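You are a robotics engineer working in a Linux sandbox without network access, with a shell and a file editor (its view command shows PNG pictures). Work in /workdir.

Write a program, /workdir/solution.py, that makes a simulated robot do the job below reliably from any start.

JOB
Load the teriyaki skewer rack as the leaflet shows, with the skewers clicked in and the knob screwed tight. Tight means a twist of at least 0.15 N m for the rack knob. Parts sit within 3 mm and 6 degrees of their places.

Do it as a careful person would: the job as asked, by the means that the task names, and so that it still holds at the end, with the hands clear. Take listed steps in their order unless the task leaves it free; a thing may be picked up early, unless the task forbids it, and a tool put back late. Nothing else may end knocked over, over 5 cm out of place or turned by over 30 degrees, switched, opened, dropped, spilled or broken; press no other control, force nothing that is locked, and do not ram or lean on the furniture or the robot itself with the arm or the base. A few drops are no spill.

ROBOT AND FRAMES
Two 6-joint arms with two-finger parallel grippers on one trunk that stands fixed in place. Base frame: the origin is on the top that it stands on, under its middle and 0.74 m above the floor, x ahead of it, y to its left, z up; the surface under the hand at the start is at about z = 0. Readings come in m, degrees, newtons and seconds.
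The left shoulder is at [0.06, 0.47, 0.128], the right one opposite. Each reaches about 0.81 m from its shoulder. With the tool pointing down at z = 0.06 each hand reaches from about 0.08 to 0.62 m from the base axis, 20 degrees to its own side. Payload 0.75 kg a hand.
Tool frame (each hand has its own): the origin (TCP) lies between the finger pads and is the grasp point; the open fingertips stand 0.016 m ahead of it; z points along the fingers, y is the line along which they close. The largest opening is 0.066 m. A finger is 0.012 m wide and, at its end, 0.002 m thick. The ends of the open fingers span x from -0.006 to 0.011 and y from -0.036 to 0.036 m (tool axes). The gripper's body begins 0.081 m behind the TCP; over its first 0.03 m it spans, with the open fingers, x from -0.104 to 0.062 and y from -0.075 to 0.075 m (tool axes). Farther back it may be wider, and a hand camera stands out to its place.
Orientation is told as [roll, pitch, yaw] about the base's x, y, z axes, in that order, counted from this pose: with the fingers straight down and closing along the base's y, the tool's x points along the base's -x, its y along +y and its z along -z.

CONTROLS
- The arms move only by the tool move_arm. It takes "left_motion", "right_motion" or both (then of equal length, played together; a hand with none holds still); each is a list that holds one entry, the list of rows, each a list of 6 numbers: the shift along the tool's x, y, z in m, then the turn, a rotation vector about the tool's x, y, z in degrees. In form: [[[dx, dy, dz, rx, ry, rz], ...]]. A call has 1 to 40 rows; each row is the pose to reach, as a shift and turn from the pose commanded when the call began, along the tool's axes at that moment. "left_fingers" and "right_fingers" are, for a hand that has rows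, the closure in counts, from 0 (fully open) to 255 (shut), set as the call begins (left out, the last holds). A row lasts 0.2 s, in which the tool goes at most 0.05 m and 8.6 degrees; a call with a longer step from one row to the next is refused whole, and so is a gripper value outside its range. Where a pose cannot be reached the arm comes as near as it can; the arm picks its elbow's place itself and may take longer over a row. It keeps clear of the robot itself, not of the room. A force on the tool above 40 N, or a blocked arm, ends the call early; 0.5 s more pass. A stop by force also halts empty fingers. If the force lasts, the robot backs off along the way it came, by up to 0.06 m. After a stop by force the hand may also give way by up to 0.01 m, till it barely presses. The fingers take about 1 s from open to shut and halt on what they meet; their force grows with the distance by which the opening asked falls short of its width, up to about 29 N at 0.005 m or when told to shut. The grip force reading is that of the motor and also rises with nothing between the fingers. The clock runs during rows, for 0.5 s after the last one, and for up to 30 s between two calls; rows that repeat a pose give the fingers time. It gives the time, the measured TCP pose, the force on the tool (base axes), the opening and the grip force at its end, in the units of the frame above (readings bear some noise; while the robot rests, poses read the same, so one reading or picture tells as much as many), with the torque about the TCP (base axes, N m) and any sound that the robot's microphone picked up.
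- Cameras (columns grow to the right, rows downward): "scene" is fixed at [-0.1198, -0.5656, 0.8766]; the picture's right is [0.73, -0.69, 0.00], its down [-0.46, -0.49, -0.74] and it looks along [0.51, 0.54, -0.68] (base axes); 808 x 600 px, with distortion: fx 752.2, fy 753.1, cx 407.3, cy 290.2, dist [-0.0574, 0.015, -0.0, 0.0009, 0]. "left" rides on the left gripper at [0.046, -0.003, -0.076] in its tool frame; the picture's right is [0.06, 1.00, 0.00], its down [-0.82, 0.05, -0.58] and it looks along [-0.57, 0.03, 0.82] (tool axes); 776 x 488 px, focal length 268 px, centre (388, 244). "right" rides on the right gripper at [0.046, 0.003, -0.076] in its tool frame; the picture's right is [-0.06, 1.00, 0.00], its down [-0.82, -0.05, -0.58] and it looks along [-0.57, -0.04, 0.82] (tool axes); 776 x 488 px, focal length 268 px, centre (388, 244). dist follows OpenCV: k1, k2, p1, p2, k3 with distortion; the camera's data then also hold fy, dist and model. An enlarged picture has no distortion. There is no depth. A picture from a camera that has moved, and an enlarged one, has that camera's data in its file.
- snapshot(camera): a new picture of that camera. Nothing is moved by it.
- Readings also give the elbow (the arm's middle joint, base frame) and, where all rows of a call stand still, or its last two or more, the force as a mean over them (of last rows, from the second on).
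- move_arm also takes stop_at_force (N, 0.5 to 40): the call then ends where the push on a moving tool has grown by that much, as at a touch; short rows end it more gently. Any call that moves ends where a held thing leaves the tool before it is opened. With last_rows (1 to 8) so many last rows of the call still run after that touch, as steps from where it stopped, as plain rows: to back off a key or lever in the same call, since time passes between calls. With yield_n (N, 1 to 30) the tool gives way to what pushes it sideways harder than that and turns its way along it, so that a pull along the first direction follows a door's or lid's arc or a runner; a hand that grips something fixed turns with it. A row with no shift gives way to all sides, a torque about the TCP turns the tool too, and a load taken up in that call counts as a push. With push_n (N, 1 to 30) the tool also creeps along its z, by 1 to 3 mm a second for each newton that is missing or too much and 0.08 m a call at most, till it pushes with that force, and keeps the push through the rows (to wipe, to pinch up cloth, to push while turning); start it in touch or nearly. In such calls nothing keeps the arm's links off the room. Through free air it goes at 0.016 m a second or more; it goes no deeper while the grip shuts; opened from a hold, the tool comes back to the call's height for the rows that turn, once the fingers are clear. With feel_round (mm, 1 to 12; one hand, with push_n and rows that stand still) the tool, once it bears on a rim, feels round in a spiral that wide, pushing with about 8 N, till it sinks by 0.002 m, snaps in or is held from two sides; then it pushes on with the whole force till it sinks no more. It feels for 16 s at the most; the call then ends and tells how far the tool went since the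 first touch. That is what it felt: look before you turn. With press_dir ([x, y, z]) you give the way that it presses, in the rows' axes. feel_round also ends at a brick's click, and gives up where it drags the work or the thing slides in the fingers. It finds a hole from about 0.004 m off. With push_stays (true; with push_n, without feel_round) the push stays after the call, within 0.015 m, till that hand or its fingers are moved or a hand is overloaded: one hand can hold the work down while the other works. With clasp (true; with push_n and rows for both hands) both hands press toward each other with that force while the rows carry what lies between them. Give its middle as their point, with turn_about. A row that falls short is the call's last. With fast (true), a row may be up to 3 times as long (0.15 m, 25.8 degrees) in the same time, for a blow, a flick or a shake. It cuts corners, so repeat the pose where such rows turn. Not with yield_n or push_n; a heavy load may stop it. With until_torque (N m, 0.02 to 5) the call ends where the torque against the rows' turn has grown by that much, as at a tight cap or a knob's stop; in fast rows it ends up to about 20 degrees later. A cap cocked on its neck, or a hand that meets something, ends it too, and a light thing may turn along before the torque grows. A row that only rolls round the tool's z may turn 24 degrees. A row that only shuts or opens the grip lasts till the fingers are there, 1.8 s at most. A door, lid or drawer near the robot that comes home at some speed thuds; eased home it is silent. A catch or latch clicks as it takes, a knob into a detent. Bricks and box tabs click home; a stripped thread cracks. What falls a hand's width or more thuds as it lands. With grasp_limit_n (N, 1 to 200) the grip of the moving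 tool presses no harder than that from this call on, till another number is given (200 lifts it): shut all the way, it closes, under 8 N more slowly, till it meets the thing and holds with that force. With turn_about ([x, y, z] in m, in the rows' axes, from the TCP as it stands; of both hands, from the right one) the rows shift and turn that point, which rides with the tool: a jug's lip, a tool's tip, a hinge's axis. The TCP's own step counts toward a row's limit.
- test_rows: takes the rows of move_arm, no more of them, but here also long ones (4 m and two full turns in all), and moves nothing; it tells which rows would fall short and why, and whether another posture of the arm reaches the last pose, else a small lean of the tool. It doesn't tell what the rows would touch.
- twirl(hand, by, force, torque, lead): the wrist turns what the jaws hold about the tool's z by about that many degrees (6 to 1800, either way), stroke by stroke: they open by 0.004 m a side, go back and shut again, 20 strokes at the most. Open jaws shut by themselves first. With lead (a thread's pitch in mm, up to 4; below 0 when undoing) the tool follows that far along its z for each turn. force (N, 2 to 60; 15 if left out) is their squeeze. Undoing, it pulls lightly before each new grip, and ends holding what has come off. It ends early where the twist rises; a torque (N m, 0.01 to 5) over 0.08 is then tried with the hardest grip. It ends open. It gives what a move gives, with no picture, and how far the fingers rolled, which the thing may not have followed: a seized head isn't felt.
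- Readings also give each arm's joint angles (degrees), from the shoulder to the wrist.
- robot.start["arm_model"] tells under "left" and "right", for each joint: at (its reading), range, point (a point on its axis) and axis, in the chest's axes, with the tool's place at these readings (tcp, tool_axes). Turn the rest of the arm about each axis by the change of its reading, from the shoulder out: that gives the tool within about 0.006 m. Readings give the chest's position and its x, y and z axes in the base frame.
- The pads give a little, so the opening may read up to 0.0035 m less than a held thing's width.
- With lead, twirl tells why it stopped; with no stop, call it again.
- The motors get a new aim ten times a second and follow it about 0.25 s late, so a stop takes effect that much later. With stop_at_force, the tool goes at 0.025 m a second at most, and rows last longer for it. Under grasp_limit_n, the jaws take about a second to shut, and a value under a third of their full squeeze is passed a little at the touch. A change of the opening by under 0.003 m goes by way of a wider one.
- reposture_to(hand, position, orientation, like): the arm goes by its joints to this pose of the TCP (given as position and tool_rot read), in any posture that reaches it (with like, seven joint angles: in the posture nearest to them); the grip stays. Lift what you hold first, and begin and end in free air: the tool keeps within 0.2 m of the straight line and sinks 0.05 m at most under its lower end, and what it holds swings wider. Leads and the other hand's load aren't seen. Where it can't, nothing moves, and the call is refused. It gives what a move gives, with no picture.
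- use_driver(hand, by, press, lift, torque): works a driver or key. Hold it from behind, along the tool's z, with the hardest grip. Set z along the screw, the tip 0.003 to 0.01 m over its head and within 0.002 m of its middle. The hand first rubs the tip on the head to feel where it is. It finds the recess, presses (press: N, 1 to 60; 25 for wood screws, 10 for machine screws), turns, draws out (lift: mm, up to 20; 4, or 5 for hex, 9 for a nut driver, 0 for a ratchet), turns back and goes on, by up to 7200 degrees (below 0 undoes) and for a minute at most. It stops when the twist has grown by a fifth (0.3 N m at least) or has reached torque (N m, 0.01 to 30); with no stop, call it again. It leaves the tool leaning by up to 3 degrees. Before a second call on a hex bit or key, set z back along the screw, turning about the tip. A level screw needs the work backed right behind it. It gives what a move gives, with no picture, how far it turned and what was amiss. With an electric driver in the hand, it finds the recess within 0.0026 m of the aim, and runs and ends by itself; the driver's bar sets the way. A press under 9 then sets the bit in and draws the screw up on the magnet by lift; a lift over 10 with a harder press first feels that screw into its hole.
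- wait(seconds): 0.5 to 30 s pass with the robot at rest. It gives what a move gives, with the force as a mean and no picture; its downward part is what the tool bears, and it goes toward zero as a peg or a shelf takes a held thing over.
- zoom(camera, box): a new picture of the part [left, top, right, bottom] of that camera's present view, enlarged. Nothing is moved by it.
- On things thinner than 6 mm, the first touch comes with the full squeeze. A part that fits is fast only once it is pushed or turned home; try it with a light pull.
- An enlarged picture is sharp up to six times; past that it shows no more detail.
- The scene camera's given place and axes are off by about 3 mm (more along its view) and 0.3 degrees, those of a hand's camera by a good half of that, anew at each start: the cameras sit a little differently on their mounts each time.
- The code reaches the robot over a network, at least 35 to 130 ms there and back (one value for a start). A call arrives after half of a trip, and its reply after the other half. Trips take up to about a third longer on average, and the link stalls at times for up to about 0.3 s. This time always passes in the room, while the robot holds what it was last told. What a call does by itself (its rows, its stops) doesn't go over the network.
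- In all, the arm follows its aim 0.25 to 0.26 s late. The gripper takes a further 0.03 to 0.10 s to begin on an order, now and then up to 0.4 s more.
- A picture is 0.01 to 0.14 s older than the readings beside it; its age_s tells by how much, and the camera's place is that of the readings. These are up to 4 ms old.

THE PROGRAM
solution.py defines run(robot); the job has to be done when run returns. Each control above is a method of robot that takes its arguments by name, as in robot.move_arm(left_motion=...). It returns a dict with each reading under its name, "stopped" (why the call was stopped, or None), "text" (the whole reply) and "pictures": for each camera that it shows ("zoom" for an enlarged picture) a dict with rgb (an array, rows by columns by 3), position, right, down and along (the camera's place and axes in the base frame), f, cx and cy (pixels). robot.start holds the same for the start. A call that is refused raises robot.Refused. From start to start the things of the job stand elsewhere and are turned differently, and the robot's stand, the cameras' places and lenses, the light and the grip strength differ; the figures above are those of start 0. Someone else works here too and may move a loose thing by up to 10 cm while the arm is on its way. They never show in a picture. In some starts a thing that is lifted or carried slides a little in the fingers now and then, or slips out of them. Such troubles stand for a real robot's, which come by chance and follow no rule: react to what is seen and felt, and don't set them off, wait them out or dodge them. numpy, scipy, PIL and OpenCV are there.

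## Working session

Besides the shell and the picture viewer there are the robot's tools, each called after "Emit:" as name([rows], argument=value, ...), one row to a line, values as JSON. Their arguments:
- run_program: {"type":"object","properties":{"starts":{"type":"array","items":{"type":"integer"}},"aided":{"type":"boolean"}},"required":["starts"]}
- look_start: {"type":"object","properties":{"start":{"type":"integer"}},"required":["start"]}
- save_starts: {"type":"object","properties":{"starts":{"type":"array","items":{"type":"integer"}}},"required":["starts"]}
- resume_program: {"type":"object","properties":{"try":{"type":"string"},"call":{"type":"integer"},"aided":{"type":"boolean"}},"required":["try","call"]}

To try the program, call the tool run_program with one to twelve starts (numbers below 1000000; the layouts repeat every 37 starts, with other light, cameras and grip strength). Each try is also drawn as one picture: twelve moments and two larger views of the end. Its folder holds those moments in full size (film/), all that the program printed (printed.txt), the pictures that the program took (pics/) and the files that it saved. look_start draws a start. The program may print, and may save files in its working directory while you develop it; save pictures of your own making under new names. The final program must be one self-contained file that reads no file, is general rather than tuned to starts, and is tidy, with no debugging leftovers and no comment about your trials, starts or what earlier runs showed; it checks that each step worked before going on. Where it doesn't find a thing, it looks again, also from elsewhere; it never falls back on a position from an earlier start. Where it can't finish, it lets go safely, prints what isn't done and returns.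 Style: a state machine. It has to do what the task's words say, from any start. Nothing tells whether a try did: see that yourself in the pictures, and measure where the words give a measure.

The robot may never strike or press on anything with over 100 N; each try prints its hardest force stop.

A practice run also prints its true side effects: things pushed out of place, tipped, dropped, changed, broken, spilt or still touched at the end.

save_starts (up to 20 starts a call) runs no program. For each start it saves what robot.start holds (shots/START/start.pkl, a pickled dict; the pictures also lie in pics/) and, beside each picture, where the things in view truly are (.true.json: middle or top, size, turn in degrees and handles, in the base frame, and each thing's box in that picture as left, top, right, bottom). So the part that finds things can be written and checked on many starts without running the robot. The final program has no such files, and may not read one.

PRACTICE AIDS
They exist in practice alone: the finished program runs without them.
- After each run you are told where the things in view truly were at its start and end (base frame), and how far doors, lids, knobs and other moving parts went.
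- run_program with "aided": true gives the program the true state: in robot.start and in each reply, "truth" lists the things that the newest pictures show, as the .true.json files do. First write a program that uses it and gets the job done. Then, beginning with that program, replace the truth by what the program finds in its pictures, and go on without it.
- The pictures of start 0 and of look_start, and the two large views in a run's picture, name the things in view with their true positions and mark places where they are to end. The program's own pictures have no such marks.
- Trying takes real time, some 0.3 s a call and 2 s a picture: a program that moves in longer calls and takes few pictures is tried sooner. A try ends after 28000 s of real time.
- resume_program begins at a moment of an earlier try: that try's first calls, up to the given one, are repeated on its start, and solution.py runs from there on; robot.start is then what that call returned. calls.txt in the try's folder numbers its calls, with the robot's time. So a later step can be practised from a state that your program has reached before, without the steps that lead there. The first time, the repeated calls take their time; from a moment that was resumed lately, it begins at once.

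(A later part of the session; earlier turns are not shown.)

Emit:
run_program(starts=[1,2,3,41,7,121], aided=true)

```text
start 1: the program ran to its end; ended at 1577 s after 1235 calls; force stops 1, the hardest at 40 N; side effects: none; picture: runs/029_start1/film.png
truly, at the start (base frame, m): skewer rack middle [0.379, 0.095, 0.094], turned -91.0 degrees; chicken chunk middle [0.181, 0.41, 0.02], turned 81.0 degrees; chicken chunk middle [0.169, 0.339, 0.02], turned 128.0 degrees; chicken chunk middle [0.158, 0.268, 0.02], turned 175.0 degrees; mushroom cap middle [0.226, -0.081, 0.021], turned 122.0 degrees; mushroom cap middle [0.228, -0.153, 0.021], turned 169.0 degrees; mushroom cap middle [0.229, -0.225, 0.021], turned -144.0 degrees; chicken chunk middle [0.252, 0.398, 0.02], turned 143.0 degrees; chicken chunk middle [0.24, 0.327, 0.02], turned -170.0 degrees; chicken chunk middle [0.229, 0.256, 0.02], turned -123.0 degrees; pineapple chunk middle [0.297, -0.08, 0.018], turned -176.0 degrees; pineapple chunk middle [0.299, -0.153, 0.018], turned -129.0 degrees; pineapple chunk middle [0.301, -0.226, 0.018], turned -82.0 degrees; broccoli crown middle [0.37, -0.078, 0.029], turned -145.0 degrees; broccoli crown middle [0.371, -0.15, 0.029], turned -98.0 degrees; broccoli crown middle [0.373, -0.222, 0.029], turned -51.0 degrees
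truly, at the end (base frame, m): skewer rack middle [0.379, 0.095, 0.094], turned -91.0 degrees; chicken chunk middle [0.408, 0.144, 0.088], turned -163.0 degrees; chicken chunk middle [0.405, 0.043, 0.042], turned -71.0 degrees; chicken chunk middle [0.408, 0.144, 0.042], turned 170.0 degrees; mushroom cap middle [0.407, 0.045, 0.065], turned 140.0 degrees; mushroom cap middle [0.32, 0.095, 0.065], turned -169.0 degrees; mushroom cap middle [0.408, 0.144, 0.065], turned -122.0 degrees; chicken chunk middle [0.319, 0.097, 0.042], turned 123.0 degrees; chicken chunk middle [0.406, 0.043, 0.088], turned 174.0 degrees; chicken chunk middle [0.32, 0.096, 0.088], turned -138.0 degrees; pineapple chunk middle [0.406, 0.042, 0.108], turned -159.0 degrees; pineapple chunk middle [0.319, 0.094, 0.108], turned -100.0 degrees; pineapple chunk middle [0.231, -0.042, 0.017], turned -56.0 degrees; broccoli crown middle [0.371, -0.078, 0.029], turned -145.0 degrees; broccoli crown middle [0.372, -0.15, 0.029], turned -98.0 degrees; broccoli crown middle [0.373, -0.222, 0.029], turned -51.0 degrees
thread: the chicken has slid in the fingers
thread: the chicken has slid in the fingers
recover: stopped in row 2 (left hand): the force on the tool passed its limit at 40 N (the readings are from after the stop); the commanded pose is now the measured one
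choose_part: no chicken is within reach
approach: the pineapple is not where it was
approach: the pineapple is not where it was
approach: the pineapple is not where it was
approach: the pineapple is not where it was

start 2: the program ran to its end; ended at 554 s after 381 calls; force stops 0; side effects: none; picture: runs/029_start2/film.png
truly, at the start (base frame, m): skewer rack middle [0.36, 0.144, 0.094], turned -92.0 degrees; chicken chunk middle [0.249, 0.475, 0.02], turned 92.0 degrees; chicken chunk middle [0.252, 0.403, 0.02], turned 139.0 degrees; chicken chunk middle [0.255, 0.331, 0.02], turned -174.0 degrees; mushroom cap middle [0.239, -0.02, 0.021], turned 119.0 degrees; mushroom cap middle [0.236, -0.092, 0.021], turned 166.0 degrees; mushroom cap middle [0.233, -0.163, 0.021], turned -147.0 degrees; chicken chunk middle [0.321, 0.478, 0.02], turned 154.0 degrees; chicken chunk middle [0.324, 0.406, 0.02], turned -159.0 degrees; chicken chunk middle [0.327, 0.334, 0.02], turned -112.0 degrees; pineapple chunk middle [0.309, -0.023, 0.018], turned -179.0 degrees; pineapple chunk middle [0.307, -0.096, 0.018], turned -132.0 degrees; pineapple chunk middle [0.305, -0.168, 0.018], turned -85.0 degrees; broccoli crown middle [0.383, -0.025, 0.029], turned -148.0 degrees; broccoli crown middle [0.38, -0.097, 0.029], turned -101.0 degrees; broccoli crown middle [0.377, -0.169, 0.029], turned -54.0 degrees
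truly, at the end (base frame, m): skewer rack middle [0.36, 0.144, 0.094], turned -92.0 degrees; chicken chunk middle [0.249, 0.475, 0.02], turned 92.0 degrees; chicken chunk middle [0.252, 0.403, 0.02], turned 139.0 degrees; chicken chunk middle [0.255, 0.331, 0.02], turned -174.0 degrees; mushroom cap middle [0.239, -0.02, 0.021], turned 119.0 degrees; mushroom cap middle [0.236, -0.092, 0.021], turned 166.0 degrees; mushroom cap middle [0.233, -0.163, 0.021], turned -147.0 degrees; chicken chunk middle [0.321, 0.478, 0.02], turned 154.0 degrees; chicken chunk middle [0.324, 0.406, 0.02], turned -159.0 degrees; chicken chunk middle [0.327, 0.334, 0.02], turned -112.0 degrees; pineapple chunk middle [0.309, -0.023, 0.018], turned -179.0 degrees; pineapple chunk middle [0.307, -0.096, 0.018], turned -132.0 degrees; pineapple chunk middle [0.305, -0.168, 0.018], turned -85.0 degrees; broccoli crown middle [0.383, -0.025, 0.029], turned -148.0 degrees; broccoli crown middle [0.38, -0.097, 0.029], turned -101.0 degrees; broccoli crown middle [0.377, -0.169, 0.029], turned -54.0 degrees
seat_skewer: the skewer does not click in
approach: the skewer is not where it was
search: no skewer is to be seen
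search: no skewer is to be seen

start 3: the program ran to its end; ended at 1474 s after 1147 calls; force stops 0; side effects: none; picture: runs/029_start3/film.png
truly, at the start (base frame, m): skewer rack middle [0.391, 0.146, 0.094], turned -88.0 degrees; chicken chunk middle [0.198, 0.447, 0.02], turned 109.0 degrees; chicken chunk middle [0.221, 0.378, 0.02], turned 156.0 degrees; chicken chunk middle [0.244, 0.31, 0.02], turned -157.0 degrees; mushroom cap middle [0.274, -0.012, 0.021], turned 116.0 degrees; mushroom cap middle [0.268, -0.084, 0.021], turned 163.0 degrees; mushroom cap middle [0.261, -0.155, 0.021], turned -150.0 degrees; chicken chunk middle [0.266, 0.47, 0.02], turned 171.0 degrees; chicken chunk middle [0.289, 0.401, 0.02], turned -142.0 degrees; chicken chunk middle [0.312, 0.333, 0.02], turned -95.0 degrees; pineapple chunk middle [0.344, -0.018, 0.018], turned 178.0 degrees; pineapple chunk middle [0.338, -0.091, 0.018], turned -135.0 degrees; pineapple chunk middle [0.333, -0.163, 0.018], turned -88.0 degrees; broccoli crown middle [0.418, -0.024, 0.029], turned -151.0 degrees; broccoli crown middle [0.411, -0.096, 0.029], turned -104.0 degrees; broccoli crown middle [0.404, -0.168, 0.029], turned -57.0 degrees
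truly, at the end (base frame, m): skewer rack middle [0.391, 0.146, 0.094], turned -88.0 degrees; chicken chunk middle [0.419, 0.196, 0.088], turned -149.0 degrees; chicken chunk middle [0.421, 0.096, 0.042], turned 129.0 degrees; chicken chunk middle [0.421, 0.096, 0.088], turned -164.0 degrees; mushroom cap middle [0.422, 0.095, 0.065], turned 138.0 degrees; mushroom cap middle [0.334, 0.144, 0.065], turned 172.0 degrees; mushroom cap middle [0.42, 0.197, 0.065], turned -139.0 degrees; chicken chunk middle [0.332, 0.144, 0.042], turned 132.0 degrees; chicken chunk middle [0.418, 0.196, 0.042], turned 168.0 degrees; chicken chunk middle [0.333, 0.142, 0.088], turned -121.0 degrees; pineapple chunk middle [0.42, 0.095, 0.108], turned -172.0 degrees; pineapple chunk middle [0.333, 0.141, 0.108], turned -121.0 degrees; pineapple chunk middle [0.419, 0.196, 0.108], turned -41.0 degrees; broccoli crown middle [0.421, 0.097, 0.135], turned -146.0 degrees; broccoli crown middle [0.293, -0.06, 0.028], turned 33.0 degrees; broccoli crown middle [0.216, 0.054, 0.016], turned 81.0 degrees
choose_part: no chicken is within reach
approach: the broccoli is not where it was
ferry: stopped in row 5 (right hand): the held thing left the tool; the commanded pose is now the measured one
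ferry: stopped in row 2 (right hand): the held thing left the tool; the commanded pose is now the measured one
approach: the broccoli cannot be measured

start 41: the program ran to its end; ended at 1085 s after 932 calls; force stops 0; side effects: none; picture: runs/029_start41/film.png
truly, at the start (base frame, m): skewer rack middle [0.361, 0.145, 0.094], turned -90.0 degrees; chicken chunk middle [0.198, 0.468, 0.02], turned 93.0 degrees; chicken chunk middle [0.201, 0.396, 0.02], turned 140.0 degrees; chicken chunk middle [0.205, 0.324, 0.02], turned -173.0 degrees; mushroom cap middle [0.313, -0.016, 0.021], turned 117.0 degrees; mushroom cap middle [0.307, -0.087, 0.021], turned 164.0 degrees; mushroom cap middle [0.302, -0.159, 0.021], turned -149.0 degrees; chicken chunk middle [0.269, 0.472, 0.02], turned 155.0 degrees; chicken chunk middle [0.273, 0.4, 0.02], turned -158.0 degrees; chicken chunk middle [0.277, 0.328, 0.02], turned -111.0 degrees; pineapple chunk middle [0.383, -0.021, 0.018], turned 179.0 degrees; pineapple chunk middle [0.378, -0.094, 0.018], turned -134.0 degrees; pineapple chunk middle [0.374, -0.167, 0.018], turned -87.0 degrees; broccoli crown middle [0.457, -0.026, 0.029], turned -150.0 degrees; broccoli crown middle [0.451, -0.098, 0.029], turned -103.0 degrees; broccoli crown middle [0.445, -0.17, 0.029], turned -56.0 degrees
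truly, at the end (base frame, m): skewer rack middle [0.361, 0.145, 0.094], turned -90.0 degrees; chicken chunk middle [0.198, 0.468, 0.02], turned 93.0 degrees; chicken chunk middle [0.39, 0.095, 0.042], turned -111.0 degrees; chicken chunk middle [0.303, 0.146, 0.042], turned 177.0 degrees; mushroom cap middle [0.391, 0.096, 0.065], turned 105.0 degrees; mushroom cap middle [0.303, 0.146, 0.065], turned 169.0 degrees; mushroom cap middle [0.391, 0.196, 0.065], turned -139.0 degrees; chicken chunk middle [0.391, 0.197, 0.042], turned 93.0 degrees; chicken chunk middle [0.391, 0.095, 0.088], turned 172.0 degrees; chicken chunk middle [0.304, 0.146, 0.088], turned -137.0 degrees; pineapple chunk middle [0.383, -0.021, 0.018], turned 179.0 degrees; pineapple chunk middle [0.378, -0.094, 0.018], turned -134.0 degrees; pineapple chunk middle [0.374, -0.166, 0.018], turned -87.0 degrees; broccoli crown middle [0.457, -0.026, 0.029], turned -150.0 degrees; broccoli crown middle [0.451, -0.098, 0.029], turned -103.0 degrees; broccoli crown middle [0.445, -0.17, 0.029], turned -56.0 degrees
search: no chicken is to be seen
choose_part: no chicken is within reach
search: no chicken is to be seen
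approach: the chicken is not where it was

start 7: the program ran to its end; ended at 1132 s after 933 calls; force stops 0; side effects: none; picture: runs/029_start7/film.png
truly, at the start (base frame, m): skewer rack middle [0.361, 0.145, 0.094], turned -90.0 degrees; chicken chunk middle [0.186, 0.451, 0.02], turned 92.0 degrees; chicken chunk middle [0.189, 0.379, 0.02], turned 139.0 degrees; chicken chunk middle [0.191, 0.307, 0.02], turned -174.0 degrees; mushroom cap middle [0.233, -0.007, 0.021], turned 119.0 degrees; mushroom cap middle [0.231, -0.079, 0.021], turned 166.0 degrees; mushroom cap middle [0.228, -0.151, 0.021], turned -147.0 degrees; chicken chunk middle [0.258, 0.454, 0.02], turned 154.0 degrees; chicken chunk middle [0.261, 0.382, 0.02], turned -159.0 degrees; chicken chunk middle [0.263, 0.31, 0.02], turned -112.0 degrees; pineapple chunk middle [0.304, -0.01, 0.018], turned -179.0 degrees; pineapple chunk middle [0.302, -0.083, 0.018], turned -132.0 degrees; pineapple chunk middle [0.3, -0.155, 0.018], turned -85.0 degrees; broccoli crown middle [0.378, -0.012, 0.029], turned -148.0 degrees; broccoli crown middle [0.375, -0.084, 0.029], turned -101.0 degrees; broccoli crown middle [0.372, -0.156, 0.029], turned -54.0 degrees
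truly, at the end (base frame, m): skewer rack middle [0.361, 0.145, 0.094], turned -90.0 degrees; chicken chunk middle [0.186, 0.451, 0.02], turned 92.0 degrees; chicken chunk middle [0.389, 0.093, 0.042], turned -47.0 degrees; chicken chunk middle [0.388, 0.196, 0.042], turned 172.0 degrees; mushroom cap middle [0.39, 0.093, 0.065], turned 147.0 degrees; mushroom cap middle [0.301, 0.145, 0.065], turned -173.0 degrees; mushroom cap middle [0.391, 0.195, 0.065], turned -137.0 degrees; chicken chunk middle [0.301, 0.146, 0.042], turned 109.0 degrees; chicken chunk middle [0.388, 0.094, 0.088], turned 172.0 degrees; chicken chunk middle [0.301, 0.145, 0.088], turned -135.0 degrees; pineapple chunk middle [0.303, -0.01, 0.018], turned -179.0 degrees; pineapple chunk middle [0.302, -0.083, 0.018], turned -132.0 degrees; pineapple chunk middle [0.3, -0.155, 0.018], turned -85.0 degrees; broccoli crown middle [0.377, -0.012, 0.029], turned -148.0 degrees; broccoli crown middle [0.374, -0.084, 0.029], turned -101.0 degrees; broccoli crown middle [0.372, -0.156, 0.029], turned -54.0 degrees
thread: the chicken has slid in the fingers
search: no chicken is to be seen
approach: the arm fell short
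search: no chicken is to be seen
search: no chicken is to be seen

start 121: the program ran to its end; ended at 2284 s after 1702 calls; force stops 1, the hardest at 40 N; side effects: none; picture: runs/029_start121/film.png
truly, at the start (base frame, m): skewer rack middle [0.361, 0.145, 0.094], turned -90.0 degrees; chicken chunk middle [0.233, 0.452, 0.02], turned 95.0 degrees; chicken chunk middle [0.238, 0.38, 0.02], turned 142.0 degrees; chicken chunk middle [0.244, 0.309, 0.02], turned -171.0 degrees; mushroom cap middle [0.264, -0.022, 0.021], turned 125.0 degrees; mushroom cap middle [0.269, -0.094, 0.021], turned 172.0 degrees; mushroom cap middle [0.274, -0.166, 0.021], turned -141.0 degrees; chicken chunk middle [0.304, 0.458, 0.02], turned 157.0 degrees; chicken chunk middle [0.31, 0.386, 0.02], turned -156.0 degrees; chicken chunk middle [0.316, 0.315, 0.02], turned -109.0 degrees; pineapple chunk middle [0.334, -0.017, 0.018], turned -173.0 degrees; pineapple chunk middle [0.34, -0.09, 0.018], turned -126.0 degrees; pineapple chunk middle [0.346, -0.162, 0.018], turned -79.0 degrees; broccoli crown middle [0.408, -0.011, 0.029], turned -142.0 degrees; broccoli crown middle [0.413, -0.083, 0.029], turned -95.0 degrees; broccoli crown middle [0.417, -0.155, 0.029], turned -48.0 degrees
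truly, at the end (base frame, m): skewer rack middle [0.361, 0.145, 0.094], turned -90.0 degrees; chicken chunk middle [0.39, 0.096, 0.042], turned 150.0 degrees; chicken chunk middle [0.303, 0.147, 0.042], turned 128.0 degrees; chicken chunk middle [0.389, 0.196, 0.042], turned 157.0 degrees; mushroom cap middle [0.389, 0.096, 0.065], turned 151.0 degrees; mushroom cap middle [0.39, 0.196, 0.065], turned 177.0 degrees; mushroom cap middle [0.302, 0.146, 0.065], turned -116.0 degrees; chicken chunk middle [0.389, 0.097, 0.088], turned 119.0 degrees; chicken chunk middle [0.302, 0.144, 0.088], turned 168.0 degrees; chicken chunk middle [0.389, 0.196, 0.088], turned -148.0 degrees; pineapple chunk middle [0.388, 0.096, 0.108], turned 150.0 degrees; pineapple chunk middle [0.301, 0.144, 0.108], turned -117.0 degrees; pineapple chunk middle [0.39, 0.195, 0.108], turned -58.0 degrees; broccoli crown middle [0.389, 0.096, 0.135], turned -137.0 degrees; broccoli crown middle [0.303, 0.146, 0.135], turned -92.0 degrees; broccoli crown middle [0.389, 0.197, 0.135], turned -21.0 degrees
thread: the chicken has slid in the fingers
thread: the chicken has slid in the fingers
recover: stopped in row 1 (left hand): the force on the tool passed its limit at 40 N (the readings are from after the stop); the commanded pose is now the measured one
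thread: the chicken has slid in the fingers
approach: the pineapple cannot be measured
approach: the pineapple is not where it was
seat_knob: the knob does not find the stud
seat_knob: the knob does not find the stud
seat_knob: the knob does not find the stud
seat_knob: the knob has slid in the fingers
```

```bash
cd /workdir; for d in runs/029_*; do echo == $d; grep -E '!!|>>|END|Error' $d/out.txt | grep -v snap | cut -c1-200; done
```

```text
== runs/029_start1
[262] !! thread: the chicken has slid in the fingers
[327] !! thread: the chicken has slid in the fingers
[341]   >> move_arm stopped in row 2 (left hand): the force on the tool passed its limit at 40 N (the readings are from after the stop); the commanded pose is now the measured one ['stops so far: 1, t
[341] !! recover: stopped in row 2 (left hand): the force on the tool passed its limit at 40 N (the readings are from after the stop); the commanded pose is now the measured one
[342]   >> move_arm None ['stops so far: 1, the hardest at 40 N']
[343]   >> move_arm None ['stops so far: 1, the hardest at 40 N']
[344]   >> move_arm None ['stops so far: 1, the hardest at 40 N']
[345]   >> move_arm None ['stops so far: 1, the hardest at 40 N']
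[346]   >> move_arm None ['stops so far: 1, the hardest at 40 N']
[347]   >> move_arm None ['stops so far: 1, the hardest at 40 N']
[348]   >> move_arm None ['stops so far: 1, the hardest at 40 N']
[349]   >> move_arm None ['stops so far: 1, the hardest at 40 N']
[350]   >> move_arm None ['stops so far: 1, the hardest at 40 N']
[351]   >> move_arm None ['stops so far: 1, the hardest at 40 N']
[352]   >> move_arm None ['stops so far: 1, the hardest at 40 N']
[353]   >> move_arm None ['stops so far: 1, the hardest at 40 N']
[354]   >> move_arm None ['stops so far: 1, the hardest at 40 N']
[355]   >> move_arm None ['stops so far: 1, the hardest at 40 N']
[356]   >> move_arm None ['stops so far: 1, the hardest at 40 N']
[357]   >> move_arm None ['stops so far: 1, the hardest at 40 N']
[358]   >> wait None ['stops so far: 1, the hardest at 40 N']
[359]   >> move_arm None ['stops so far: 1, the hardest at 40 N']
[360]   >> move_arm None ['stops so far: 1, the hardest at 40 N']
[361]   >> move_arm None ['stops so far: 1, the hardest at 40 N']
[363]   >> move_arm None ['stops so far: 1, the hardest at 40 N']
[365]   >> move_arm None ['stops so far: 1, the hardest at 40 N']
[367]   >> move_arm None ['stops so far: 1, the hardest at 40 N']
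[369]   >> move_arm None ['stops so far: 1, the hardest at 40 N']
[371]   >> move_arm None ['stops so far: 1, the hardest at 40 N']
[373]   >> move_arm None ['stops so far: 1, the hardest at 40 N']
[375]   >> move_arm None ['stops so far: 1, the hardest at 40 N']
[377]   >> move_arm None ['stops so far: 1, the hardest at 40 N']
[389]   >> move_arm None ['stops so far: 1, the hardest at 40 N']
[391]   >> move_arm None ['stops so far: 1, the hardest at 40 N']
[392]   >> move_arm None ['stops so far: 1, the hardest at 40 N']
[394]   >> move_arm None ['stops so far: 1, the hardest at 40 N']
[396]   >> move_arm None ['stops so far: 1, the hardest at 40 N']
[397]   >> move_arm None ['stops so far: 1, the hardest at 40 N']
[398]   >> move_arm None ['stops so far: 1, the hardest at 40 N']
[399]   >> move_arm None ['stops so far: 1, the hardest at 40 N']
[400]   >> move_arm None ['stops so far: 1, the hardest at 40 N']
[401]   >> move_arm None ['stops so far: 1, the hardest at 40 N']
[402]   >> wait None ['stops so far: 1, the hardest at 40 N']
[404]   >> move_arm None ['stops so far: 1, the hardest at 40 N']
[406]   >> move_arm None ['stops so far: 1, the hardest at 40 N']
[409]   >> move_arm None ['stops so far: 1, the hardest at 40 N']
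[410]   >> move_arm None ['stops so far: 1, the hardest at 40 N']
[411]   >> move_arm None ['stops so far: 1, the hardest at 40 N']
[412]   >> move_arm None ['stops so far: 1, the hardest at 40 N']
[413]   >> move_arm None ['stops so far: 1, the hardest at 40 N']
[414]   >> move_arm None ['stops so far: 1, the hardest at 40 N']
[415]   >> move_arm None ['stops so far: 1, the hardest at 40 N']
[416]   >> move_arm None ['stops so far: 1, the hardest at 40 N']
[417]   >> move_arm None ['stops so far: 1, the hardest at 40 N']
[418]   >> move_arm None ['stops so far: 1, the hardest at 40 N']
[419]   >> move_arm None ['stops so far: 1, the hardest at 40 N']
[420]   >> move_arm None ['stops so far: 1, the hardest at 40 N']
[421]   >> move_arm None ['stops so far: 1, the hardest at 40 N']
[422]   >> move_arm None ['stops so far: 1, the hardest at 40 N']
[423]   >> move_arm None ['stops so far: 1, the hardest at 40 N']
[424]   >> move_arm None ['stops so far: 1, the hardest at 40 N']
[425]   >> move_arm None ['stops so far: 1, the hardest at 40 N']
[426]   >> move_arm None ['stops so far: 1, the hardest at 40 N']
[427]   >> move_arm None ['stops so far: 1, the hardest at 40 N']
[428]   >> move_arm None ['stops so far: 1, the hardest at 40 N']
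[429]   >> move_arm None ['stops so far: 1, the hardest at 40 N']
[430]   >> move_arm None ['stops so far: 1, the hardest at 40 N']
[431]   >> move_arm None ['stops so far: 1, the hardest at 40 N']
[432]   >> move_arm None ['stops so far: 1, the hardest at 40 N']
[433]   >> move_arm None ['stops so far: 1, the hardest at 40 N']
[434]   >> move_arm None ['heard: thud', 'stops so far: 1, the hardest at 40 N']
[435]   >> wait None ['stops so far: 1, the hardest at 40 N']
[436]   >> move_arm None ['stops so far: 1, the hardest at 40 N']
[437]   >> move_arm None ['stops so far: 1, the hardest at 40 N']
[438]   >> move_arm None ['stops so far: 1, the hardest at 40 N']
[442]   >> move_arm None ['stops so far: 1, the hardest at 40 N']
[444]   >> move_arm None ['stops so far: 1, the hardest at 40 N']
[445]   >> move_arm None ['stops so far: 1, the hardest at 40 N']
[447]   >> move_arm None ['stops so far: 1, the hardest at 40 N']
[449]   >> move_arm None ['stops so far: 1, the hardest at 40 N']
[450]   >> move_arm None ['stops so far: 1, the hardest at 40 N']
[451]   >> move_arm None ['stops so far: 1, the hardest at 40 N']
[452]   >> move_arm None ['stops so far: 1, the hardest at 40 N']
[453]   >> move_arm None ['stops so far: 1, the hardest at 40 N']
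[454]   >> move_arm None ['stops so far: 1, the hardest at 40 N']
[455]   >> wait None ['stops so far: 1, the hardest at 40 N']
[457]   >> move_arm None ['stops so far: 1, the hardest at 40 N']
[459]   >> move_arm None ['stops so far: 1, the hardest at 40 N']
[462]   >> move_arm None ['stops so far: 1, the hardest at 40 N']
[463]   >> move_arm None ['stops so far: 1, the hardest at 40 N']
[464]   >> move_arm None ['stops so far: 1, the hardest at 40 N']
[465]   >> move_arm None ['stops so far: 1, the hardest at 40 N']
[466]   >> move_arm None ['stops so far: 1, the hardest at 40 N']
[467]   >> move_arm None ['stops so far: 1, the hardest at 40 N']
[468]   >> move_arm None ['stops so far: 1, the hardest at 40 N']
[469]   >> move_arm None ['stops so far: 1, the hardest at 40 N']
[470]   >> move_arm None ['stops so far: 1, the hardest at 40 N']
[471]   >> move_arm None ['stops so far: 1, the hardest at 40 N']
[472]   >> move_arm None ['stops so far: 1, the hardest at 40 N']
[473]   >> move_arm None ['stops so far: 1, the hardest at 40 N']
[474]   >> move_arm None ['stops so far: 1, the hardest at 40 N']
[475]   >> move_arm None ['stops so far: 1, the hardest at 40 N']
[476]   >> move_arm None ['stops so far: 1, the hardest at 40 N']
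[477]   >> move_arm None ['stops so far: 1, the hardest at 40 N']
[478]   >> move_arm None ['stops so far: 1, the hardest at 40 N']
[479]   >> move_arm None ['stops so far: 1, the hardest at 40 N']
[480]   >> move_arm None ['stops so far: 1, the hardest at 40 N']
[481]   >> move_arm None ['stops so far: 1, the hardest at 40 N']
[482]   >> move_arm None ['stops so far: 1, the hardest at 40 N']
[483]   >> move_arm None ['stops so far: 1, the hardest at 40 N']
[484]   >> wait None ['stops so far: 1, the hardest at 40 N']
[485]   >> move_arm None ['stops so far: 1, the hardest at 40 N']
[486]   >> move_arm None ['stops so far: 1, the hardest at 40 N']
[487]   >> move_arm None ['stops so far: 1, the hardest at 40 N']
[491]   >> move_arm None ['stops so far: 1, the hardest at 40 N']
[493]   >> move_arm None ['stops so far: 1, the hardest at 40 N']
[494]   >> move_arm None ['stops so far: 1, the hardest at 40 N']
[496]   >> move_arm None ['stops so far: 1, the hardest at 40 N']
[498]   >> move_arm None ['stops so far: 1, the hardest at 40 N']
[499]   >> move_arm None ['stops so far: 1, the hardest at 40 N']
[500]   >> move_arm None ['stops so far: 1, the hardest at 40 N']
[501]   >> move_arm None ['stops so far: 1, the hardest at 40 N']
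[502]   >> move_arm None ['stops so far: 1, the hardest at 40 N']
[503]   >> move_arm None ['stops so far: 1, the hardest at 40 N']
[504]   >> wait None ['stops so far: 1, the hardest at 40 N']
[505]   >> wait None ['stops so far: 1, the hardest at 40 N']
[507]   >> move_arm None ['stops so far: 1, the hardest at 40 N']
[509]   >> move_arm None ['stops so far: 1, the hardest at 40 N']
[512]   >> move_arm None ['stops so far: 1, the hardest at 40 N']
[513]   >> move_arm None ['stops so far: 1, the hardest at 40 N']
[514]   >> move_arm None ['stops so far: 1, the hardest at 40 N']
[515]   >> move_arm None ['stops so far: 1, the hardest at 40 N']
[516]   >> move_arm None ['stops so far: 1, the hardest at 40 N']
[517]   >> move_arm None ['stops so far: 1, the hardest at 40 N']
[518]   >> move_arm None ['stops so far: 1, the hardest at 40 N']
[519]   >> move_arm None ['stops so far: 1, the hardest at 40 N']
[520]   >> move_arm None ['stops so far: 1, the hardest at 40 N']
[521]   >> move_arm None ['stops so far: 1, the hardest at 40 N']
[522]   >> move_arm None ['stops so far: 1, the hardest at 40 N']
[523]   >> move_arm None ['stops so far: 1, the hardest at 40 N']
[524]   >> move_arm None ['stops so far: 1, the hardest at 40 N']
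[525]   >> move_arm None ['stops so far: 1, the hardest at 40 N']
[526]   >> move_arm None ['stops so far: 1, the hardest at 40 N']
[527]   >> move_arm None ['stops so far: 1, the hardest at 40 N']
[528]   >> move_arm None ['stops so far: 1, the hardest at 40 N']
[529]   >> wait None ['stops so far: 1, the hardest at 40 N']
[530]   >> move_arm None ['stops so far: 1, the hardest at 40 N']
[531]   >> move_arm None ['stops so far: 1, the hardest at 40 N']
[532]   >> move_arm None ['stops so far: 1, the hardest at 40 N']
[536]   >> move_arm None ['stops so far: 1, the hardest at 40 N']
[538]   >> move_arm None ['stops so far: 1, the hardest at 40 N']
[539]   >> move_arm None ['stops so far: 1, the hardest at 40 N']
[541]   >> move_arm None ['stops so far: 1, the hardest at 40 N']
[543]   >> move_arm None ['stops so far: 1, the hardest at 40 N']
[544]   >> move_arm None ['stops so far: 1, the hardest at 40 N']
[545]   >> move_arm None ['stops so far: 1, the hardest at 40 N']
[546]   >> move_arm None ['stops so far: 1, the hardest at 40 N']
[547]   >> move_arm None ['stops so far: 1, the hardest at 40 N']
[548]   >> move_arm None ['stops so far: 1, the hardest at 40 N']
[549]   >> wait None ['stops so far: 1, the hardest at 40 N']
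[551]   >> move_arm None ['stops so far: 1, the hardest at 40 N']
[553]   >> move_arm None ['stops so far: 1, the hardest at 40 N']
[556]   >> move_arm None ['stops so far: 1, the hardest at 40 N']
[557]   >> move_arm None ['stops so far: 1, the hardest at 40 N']
[558]   >> move_arm None ['stops so far: 1, the hardest at 40 N']
[559]   >> move_arm None ['stops so far: 1, the hardest at 40 N']
[560]   >> move_arm None ['stops so far: 1, the hardest at 40 N']
[561]   >> move_arm None ['stops so far: 1, the hardest at 40 N']
[562]   >> move_arm None ['stops so far: 1, the hardest at 40 N']
[563]   >> move_arm None ['stops so far: 1, the hardest at 40 N']
[564]   >> move_arm None ['stops so far: 1, the hardest at 40 N']
[565]   >> move_arm None ['stops so far: 1, the hardest at 40 N']
[566]   >> move_arm None ['stops so far: 1, the hardest at 40 N']
[567]   >> move_arm None ['stops so far: 1, the hardest at 40 N']
[568]   >> move_arm None ['stops so far: 1, the hardest at 40 N']
[569]   >> move_arm None ['stops so far: 1, the hardest at 40 N']
[570]   >> move_arm None ['stops so far: 1, the hardest at 40 N']
[571]   >> move_arm None ['stops so far: 1, the hardest at 40 N']
[572]   >> wait None ['stops so far: 1, the hardest at 40 N']
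[573]   >> move_arm None ['stops so far: 1, the hardest at 40 N']
[574]   >> move_arm None ['stops so far: 1, the hardest at 40 N']
[575]   >> move_arm None ['stops so far: 1, the hardest at 40 N']
[580]   >> move_arm None ['stops so far: 1, the hardest at 40 N']
[582]   >> move_arm None ['stops so far: 1, the hardest at 40 N']
[583]   >> move_arm None ['stops so far: 1, the hardest at 40 N']
[585]   >> move_arm None ['stops so far: 1, the hardest at 40 N']
[587]   >> move_arm None ['stops so far: 1, the hardest at 40 N']
[588]   >> move_arm None ['stops so far: 1, the hardest at 40 N']
[589]   >> move_arm None ['stops so far: 1, the hardest at 40 N']
[590]   >> move_arm None ['stops so far: 1, the hardest at 40 N']
[591]   >> move_arm None ['stops so far: 1, the hardest at 40 N']
[592]   >> move_arm None ['stops so far: 1, the hardest at 40 N']
[593]   >> move_arm None ['stops so far: 1, the hardest at 40 N']
[594]   >> wait None ['stops so far: 1, the hardest at 40 N']
[596]   >> move_arm None ['stops so far: 1, the hardest at 40 N']
[598]   >> move_arm None ['stops so far: 1, the hardest at 40 N']
[601]   >> move_arm None ['stops so far: 1, the hardest at 40 N']
[602]   >> move_arm None ['stops so far: 1, the hardest at 40 N']
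[603]   >> move_arm None ['stops so far: 1, the hardest at 40 N']
[604]   >> move_arm None ['stops so far: 1, the hardest at 40 N']
[605]   >> move_arm None ['stops so far: 1, the hardest at 40 N']
[606]   >> move_arm None ['stops so far: 1, the hardest at 40 N']
[607]   >> move_arm None ['stops so far: 1, the hardest at 40 N']
[608]   >> move_arm None ['stops so far: 1, the hardest at 40 N']
[609]   >> move_arm None ['stops so far: 1, the hardest at 40 N']
[610]   >> move_arm None ['stops so far: 1, the hardest at 40 N']
[611]   >> move_arm None ['stops so far: 1, the hardest at 40 N']
[612]   >> move_arm None ['stops so far: 1, the hardest at 40 N']
[613]   >> move_arm None ['stops so far: 1, the hardest at 40 N']
[614]   >> move_arm None ['stops so far: 1, the hardest at 40 N']
[615]   >> move_arm None ['stops so far: 1, the hardest at 40 N']
[616]   >> move_arm None ['stops so far: 1, the hardest at 40 N']
[617]   >> move_arm None ['stops so far: 1, the hardest at 40 N']
[618]   >> wait None ['stops so far: 1, the hardest at 40 N']
[619]   >> move_arm None ['stops so far: 1, the hardest at 40 N']
[620]   >> move_arm None ['stops so far: 1, the hardest at 40 N']
[621]   >> move_arm None ['stops so far: 1, the hardest at 40 N']
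[625]   >> move_arm None ['stops so far: 1, the hardest at 40 N']
[627]   >> move_arm None ['stops so far: 1, the hardest at 40 N']
[629]   >> move_arm None ['stops so far: 1, the hardest at 40 N']
[630]   >> move_arm None ['stops so far: 1, the hardest at 40 N']
[632]   >> move_arm None ['stops so far: 1, the hardest at 40 N']
[634]   >> move_arm None ['stops so far: 1, the hardest at 40 N']
[635]   >> move_arm None ['stops so far: 1, the hardest at 40 N']
< truncated lines 227-1578 >
...dest at 40 N']
[1485]   >> move_arm None ['stops so far: 1, the hardest at 40 N']
[1488]   >> move_arm None ['stops so far: 1, the hardest at 40 N']
[1489]   >> move_arm None ['stops so far: 1, the hardest at 40 N']
[1490]   >> move_arm None ['stops so far: 1, the hardest at 40 N']
[1491]   >> move_arm None ['stops so far: 1, the hardest at 40 N']
[1492]   >> move_arm None ['stops so far: 1, the hardest at 40 N']
[1493]   >> move_arm None ['stops so far: 1, the hardest at 40 N']
[1494]   >> move_arm None ['stops so far: 1, the hardest at 40 N']
[1495]   >> move_arm None ['stops so far: 1, the hardest at 40 N']
[1496]   >> move_arm None ['stops so far: 1, the hardest at 40 N']
[1497]   >> move_arm None ['stops so far: 1, the hardest at 40 N']
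[1498]   >> move_arm None ['stops so far: 1, the hardest at 40 N']
[1499]   >> move_arm None ['stops so far: 1, the hardest at 40 N']
[1500]   >> move_arm None ['stops so far: 1, the hardest at 40 N']
[1501]   >> move_arm None ['stops so far: 1, the hardest at 40 N']
[1502]   >> move_arm None ['stops so far: 1, the hardest at 40 N']
[1503]   >> move_arm None ['stops so far: 1, the hardest at 40 N']
[1504]   >> move_arm None ['stops so far: 1, the hardest at 40 N']
[1505]   >> move_arm None ['stops so far: 1, the hardest at 40 N']
[1506]   >> move_arm None ['stops so far: 1, the hardest at 40 N']
[1507]   >> move_arm None ['stops so far: 1, the hardest at 40 N']
[1508]   >> move_arm None ['stops so far: 1, the hardest at 40 N']
[1509]   >> move_arm None ['stops so far: 1, the hardest at 40 N']
[1510]   >> move_arm None ['stops so far: 1, the hardest at 40 N']
[1511]   >> move_arm None ['stops so far: 1, the hardest at 40 N']
[1512]   >> move_arm None ['stops so far: 1, the hardest at 40 N']
[1513]   >> move_arm None ['stops so far: 1, the hardest at 40 N']
[1514]   >> move_arm None ['stops so far: 1, the hardest at 40 N']
[1515]   >> move_arm None ['stops so far: 1, the hardest at 40 N']
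[1516]   >> move_arm None ['stops so far: 1, the hardest at 40 N']
[1517]   >> move_arm None ['stops so far: 1, the hardest at 40 N']
[1518]   >> move_arm None ['stops so far: 1, the hardest at 40 N']
[1519]   >> move_arm None ['stops so far: 1, the hardest at 40 N']
[1520]   >> move_arm None ['stops so far: 1, the hardest at 40 N']
[1521]   >> move_arm None ['stops so far: 1, the hardest at 40 N']
[1522]   >> move_arm None ['stops so far: 1, the hardest at 40 N']
[1523]   >> move_arm None ['stops so far: 1, the hardest at 40 N']
[1524]   >> move_arm None ['stops so far: 1, the hardest at 40 N']
[1525]   >> move_arm None ['stops so far: 1, the hardest at 40 N']
[1526]   >> move_arm None ['stops so far: 1, the hardest at 40 N']
[1527]   >> move_arm None ['stops so far: 1, the hardest at 40 N']
[1528]   >> move_arm None ['stops so far: 1, the hardest at 40 N']
[1529]   >> move_arm None ['stops so far: 1, the hardest at 40 N']
[1530]   >> move_arm None ['stops so far: 1, the hardest at 40 N']
[1531]   >> move_arm None ['stops so far: 1, the hardest at 40 N']
[1532]   >> move_arm None ['stops so far: 1, the hardest at 40 N']
[1533]   >> move_arm None ['stops so far: 1, the hardest at 40 N']
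[1534]   >> move_arm None ['stops so far: 1, the hardest at 40 N']
[1535]   >> move_arm None ['stops so far: 1, the hardest at 40 N']
[1536]   >> move_arm None ['stops so far: 1, the hardest at 40 N']
[1537]   >> move_arm None ['stops so far: 1, the hardest at 40 N']
[1538]   >> move_arm None ['stops so far: 1, the hardest at 40 N']
[1539]   >> move_arm None ['stops so far: 1, the hardest at 40 N']
[1540]   >> move_arm None ['stops so far: 1, the hardest at 40 N']
[1541]   >> move_arm None ['stops so far: 1, the hardest at 40 N']
[1542]   >> move_arm None ['stops so far: 1, the hardest at 40 N']
[1543]   >> move_arm None ['stops so far: 1, the hardest at 40 N']
[1543] !! seat_knob: the knob does not find the stud
[1544]   >> move_arm None ['stops so far: 1, the hardest at 40 N']
[1545]   >> move_arm None ['stops so far: 1, the hardest at 40 N']
[1546]   >> move_arm None ['stops so far: 1, the hardest at 40 N']
[1547]   >> move_arm None ['stops so far: 1, the hardest at 40 N']
[1548]   >> move_arm None ['stops so far: 1, the hardest at 40 N']
[1549]   >> move_arm None ['stops so far: 1, the hardest at 40 N']
[1550]   >> move_arm None ['stops so far: 1, the hardest at 40 N']
[1551]   >> move_arm None ['stops so far: 1, the hardest at 40 N']
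[1552]   >> move_arm None ['stops so far: 1, the hardest at 40 N']
[1553]   >> move_arm None ['stops so far: 1, the hardest at 40 N']
[1554]   >> move_arm None ['stops so far: 1, the hardest at 40 N']
[1555]   >> move_arm None ['stops so far: 1, the hardest at 40 N']
[1556]   >> move_arm None ['stops so far: 1, the hardest at 40 N']
[1557]   >> wait None ['stops so far: 1, the hardest at 40 N']
[1558]   >> move_arm None ['stops so far: 1, the hardest at 40 N']
[1559]   >> move_arm None ['stops so far: 1, the hardest at 40 N']
[1560]   >> move_arm None ['stops so far: 1, the hardest at 40 N']
[1562]   >> move_arm None ['stops so far: 1, the hardest at 40 N']
[1564]   >> move_arm None ['stops so far: 1, the hardest at 40 N']
[1566]   >> move_arm None ['stops so far: 1, the hardest at 40 N']
[1568]   >> move_arm None ['stops so far: 1, the hardest at 40 N']
[1572]   >> move_arm None ['stops so far: 1, the hardest at 40 N']
[1574]   >> move_arm None ['stops so far: 1, the hardest at 40 N']
[1575]   >> move_arm None ['stops so far: 1, the hardest at 40 N']
[1577]   >> move_arm None ['stops so far: 1, the hardest at 40 N']
[1579]   >> move_arm None ['stops so far: 1, the hardest at 40 N']
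[1580]   >> move_arm None ['stops so far: 1, the hardest at 40 N']
[1581]   >> move_arm None ['stops so far: 1, the hardest at 40 N']
[1582]   >> move_arm None ['stops so far: 1, the hardest at 40 N']
[1583]   >> move_arm None ['stops so far: 1, the hardest at 40 N']
[1584]   >> move_arm None ['stops so far: 1, the hardest at 40 N']
[1585]   >> wait None ['stops so far: 1, the hardest at 40 N']
[1586]   >> move_arm None ['stops so far: 1, the hardest at 40 N']
[1587]   >> move_arm None ['stops so far: 1, the hardest at 40 N']
[1590]   >> move_arm None ['stops so far: 1, the hardest at 40 N']
[1591]   >> move_arm None ['stops so far: 1, the hardest at 40 N']
[1592]   >> move_arm None ['stops so far: 1, the hardest at 40 N']
[1593]   >> move_arm None ['stops so far: 1, the hardest at 40 N']
[1594]   >> move_arm None ['stops so far: 1, the hardest at 40 N']
[1595]   >> move_arm None ['stops so far: 1, the hardest at 40 N']
[1596]   >> move_arm None ['stops so far: 1, the hardest at 40 N']
[1597]   >> move_arm None ['stops so far: 1, the hardest at 40 N']
[1598]   >> move_arm None ['stops so far: 1, the hardest at 40 N']
[1599]   >> move_arm None ['stops so far: 1, the hardest at 40 N']
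[1600]   >> move_arm None ['stops so far: 1, the hardest at 40 N']
[1601]   >> move_arm None ['stops so far: 1, the hardest at 40 N']
[1602]   >> move_arm None ['stops so far: 1, the hardest at 40 N']
[1603]   >> move_arm None ['stops so far: 1, the hardest at 40 N']
[1604]   >> move_arm None ['stops so far: 1, the hardest at 40 N']
[1605]   >> move_arm None ['stops so far: 1, the hardest at 40 N']
[1606]   >> move_arm None ['stops so far: 1, the hardest at 40 N']
[1607]   >> move_arm None ['stops so far: 1, the hardest at 40 N']
[1608]   >> move_arm None ['stops so far: 1, the hardest at 40 N']
[1609]   >> move_arm None ['stops so far: 1, the hardest at 40 N']
[1610]   >> move_arm None ['stops so far: 1, the hardest at 40 N']
[1611]   >> move_arm None ['stops so far: 1, the hardest at 40 N']
[1612]   >> move_arm None ['stops so far: 1, the hardest at 40 N']
[1613]   >> move_arm None ['stops so far: 1, the hardest at 40 N']
[1614]   >> move_arm None ['stops so far: 1, the hardest at 40 N']
[1615]   >> move_arm None ['stops so far: 1, the hardest at 40 N']
[1616]   >> move_arm None ['stops so far: 1, the hardest at 40 N']
[1617]   >> move_arm None ['stops so far: 1, the hardest at 40 N']
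[1618]   >> move_arm None ['stops so far: 1, the hardest at 40 N']
[1619]   >> move_arm None ['stops so far: 1, the hardest at 40 N']
[1620]   >> move_arm None ['stops so far: 1, the hardest at 40 N']
[1621]   >> move_arm None ['stops so far: 1, the hardest at 40 N']
[1622]   >> move_arm None ['stops so far: 1, the hardest at 40 N']
[1623]   >> move_arm None ['stops so far: 1, the hardest at 40 N']
[1624]   >> move_arm None ['stops so far: 1, the hardest at 40 N']
[1625]   >> move_arm None ['stops so far: 1, the hardest at 40 N']
[1626]   >> move_arm None ['stops so far: 1, the hardest at 40 N']
[1627]   >> move_arm None ['stops so far: 1, the hardest at 40 N']
[1628]   >> move_arm None ['stops so far: 1, the hardest at 40 N']
[1629]   >> move_arm None ['stops so far: 1, the hardest at 40 N']
[1630]   >> move_arm None ['stops so far: 1, the hardest at 40 N']
[1631]   >> move_arm None ['stops so far: 1, the hardest at 40 N']
[1632]   >> move_arm None ['stops so far: 1, the hardest at 40 N']
[1633]   >> move_arm None ['stops so far: 1, the hardest at 40 N']
[1633] !! seat_knob: the knob does not find the stud
[1634]   >> move_arm None ['stops so far: 1, the hardest at 40 N']
[1635]   >> move_arm None ['stops so far: 1, the hardest at 40 N']
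[1636]   >> move_arm None ['stops so far: 1, the hardest at 40 N']
[1637]   >> move_arm None ['stops so far: 1, the hardest at 40 N']
[1638]   >> move_arm None ['stops so far: 1, the hardest at 40 N']
[1639]   >> move_arm None ['stops so far: 1, the hardest at 40 N']
[1640]   >> move_arm None ['stops so far: 1, the hardest at 40 N']
[1641]   >> move_arm None ['stops so far: 1, the hardest at 40 N']
[1642]   >> move_arm None ['stops so far: 1, the hardest at 40 N']
[1643]   >> move_arm None ['stops so far: 1, the hardest at 40 N']
[1644]   >> move_arm None ['stops so far: 1, the hardest at 40 N']
[1645]   >> move_arm None ['stops so far: 1, the hardest at 40 N']
[1646]   >> move_arm None ['stops so far: 1, the hardest at 40 N']
[1647]   >> move_arm None ['stops so far: 1, the hardest at 40 N']
[1648]   >> move_arm None ['stops so far: 1, the hardest at 40 N']
[1649]   >> move_arm None ['stops so far: 1, the hardest at 40 N']
[1650]   >> move_arm None ['stops so far: 1, the hardest at 40 N']
[1651]   >> move_arm None ['stops so far: 1, the hardest at 40 N']
[1652]   >> wait None ['stops so far: 1, the hardest at 40 N']
[1653]   >> move_arm None ['stops so far: 1, the hardest at 40 N']
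[1654]   >> move_arm None ['stops so far: 1, the hardest at 40 N']
[1655]   >> move_arm None ['stops so far: 1, the hardest at 40 N']
[1657]   >> move_arm None ['stops so far: 1, the hardest at 40 N']
[1659]   >> move_arm None ['stops so far: 1, the hardest at 40 N']
[1661]   >> move_arm None ['stops so far: 1, the hardest at 40 N']
[1663]   >> move_arm None ['stops so far: 1, the hardest at 40 N']
[1667]   >> move_arm None ['stops so far: 1, the hardest at 40 N']
[1669]   >> move_arm None ['stops so far: 1, the hardest at 40 N']
[1670]   >> move_arm None ['stops so far: 1, the hardest at 40 N']
[1672]   >> move_arm None ['stops so far: 1, the hardest at 40 N']
[1674]   >> move_arm None ['stops so far: 1, the hardest at 40 N']
[1675]   >> move_arm None ['stops so far: 1, the hardest at 40 N']
[1676]   >> move_arm None ['stops so far: 1, the hardest at 40 N']
[1677]   >> move_arm None ['stops so far: 1, the hardest at 40 N']
[1678]   >> move_arm None ['stops so far: 1, the hardest at 40 N']
[1679]   >> move_arm None ['stops so far: 1, the hardest at 40 N']
[1680]   >> wait None ['stops so far: 1, the hardest at 40 N']
[1681]   >> move_arm None ['stops so far: 1, the hardest at 40 N']
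[1682]   >> move_arm None ['stops so far: 1, the hardest at 40 N']
[1683]   >> move_arm None ['stops so far: 1, the hardest at 40 N']
[1684] !! seat_knob: the knob has slid in the fingers
[1685]   >> move_arm None ['stops so far: 1, the hardest at 40 N']
[1686]   >> move_arm None ['stops so far: 1, the hardest at 40 N']
[1687]   >> move_arm None ['stops so far: 1, the hardest at 40 N']
[1688]   >> move_arm None ['stops so far: 1, the hardest at 40 N']
[1689]   >> move_arm None ['stops so far: 1, the hardest at 40 N']
[1690]   >> move_arm None ['stops so far: 1, the hardest at 40 N']
[1691]   >> move_arm None ['stops so far: 1, the hardest at 40 N']
[1692]   >> move_arm None ['stops so far: 1, the hardest at 40 N']
[1693]   >> move_arm None ['stops so far: 1, the hardest at 40 N']
[1694]   >> move_arm None ['stops so far: 1, the hardest at 40 N']
[1695]   >> move_arm None ['stops so far: 1, the hardest at 40 N']
[1696]   >> move_arm None ['stops so far: 1, the hardest at 40 N']
[1697]   >> move_arm None ['stops so far: 1, the hardest at 40 N']
[1698]   >> move_arm None ['stops so far: 1, the hardest at 40 N']
[1699]   >> wait None ['stops so far: 1, the hardest at 40 N']
[1700]   >> move_arm None ['stops so far: 1, the hardest at 40 N']
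[1701]   >> move_arm None ['stops so far: 1, the hardest at 40 N']
[1702]   >> move_arm None ['stops so far: 1, the hardest at 40 N']
[1702] END 1 clock 2283.8 real 2332
== runs/029_start2
[263] !! seat_skewer: the skewer does not click in
[297] !! approach: the skewer is not where it was
[336] !! search: no skewer is to be seen
[376] !! search: no skewer is to be seen
[381] END 18 clock 554.4 real 540
== runs/029_start3
[244]   >> move_arm None ['heard: thud']
[649] !! choose_part: no chicken is within reach
[985] !! approach: the broccoli is not where it was
[1036]   >> move_arm stopped in row 5 (right hand): the held thing left the tool; the commanded pose is now the measured one ['stopped in row 5 (right hand): the held thing left the tool; the commande
[1036] !! ferry: stopped in row 5 (right hand): the held thing left the tool; the commanded pose is now the measured one
[1104]   >> move_arm stopped in row 2 (right hand): the held thing left the tool; the commanded pose is now the measured one ['stopped in row 2 (right hand): the held thing left the tool; the commande
[1104] !! ferry: stopped in row 2 (right hand): the held thing left the tool; the commanded pose is now the measured one
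[1142] !! approach: the broccoli cannot be measured
[1147] END 4 clock 1474.0 real 1371
== runs/029_start41
[255]   >> move_arm None ['heard: thud']
[638] !! search: no chicken is to be seen
[835] !! choose_part: no chicken is within reach
[878] !! search: no chicken is to be seen
[927] !! approach: the chicken is not where it was
[932] END 9 clock 1085.0 real 1043
== runs/029_start7
[243] !! thread: the chicken has slid in the fingers
[666] !! search: no chicken is to be seen
[841]   >> move_arm None ['left hand out of reach, approached as far as the arm can: row 6 (row 6: joint 6 at its end (1 is at the shoulder); short by 0.018 m and 0.0 degrees)']
[841] !! approach: the arm fell short
[884] !! search: no chicken is to be seen
[928] !! search: no chicken is to be seen
[933] END 9 clock 1131.7 real 1031
```

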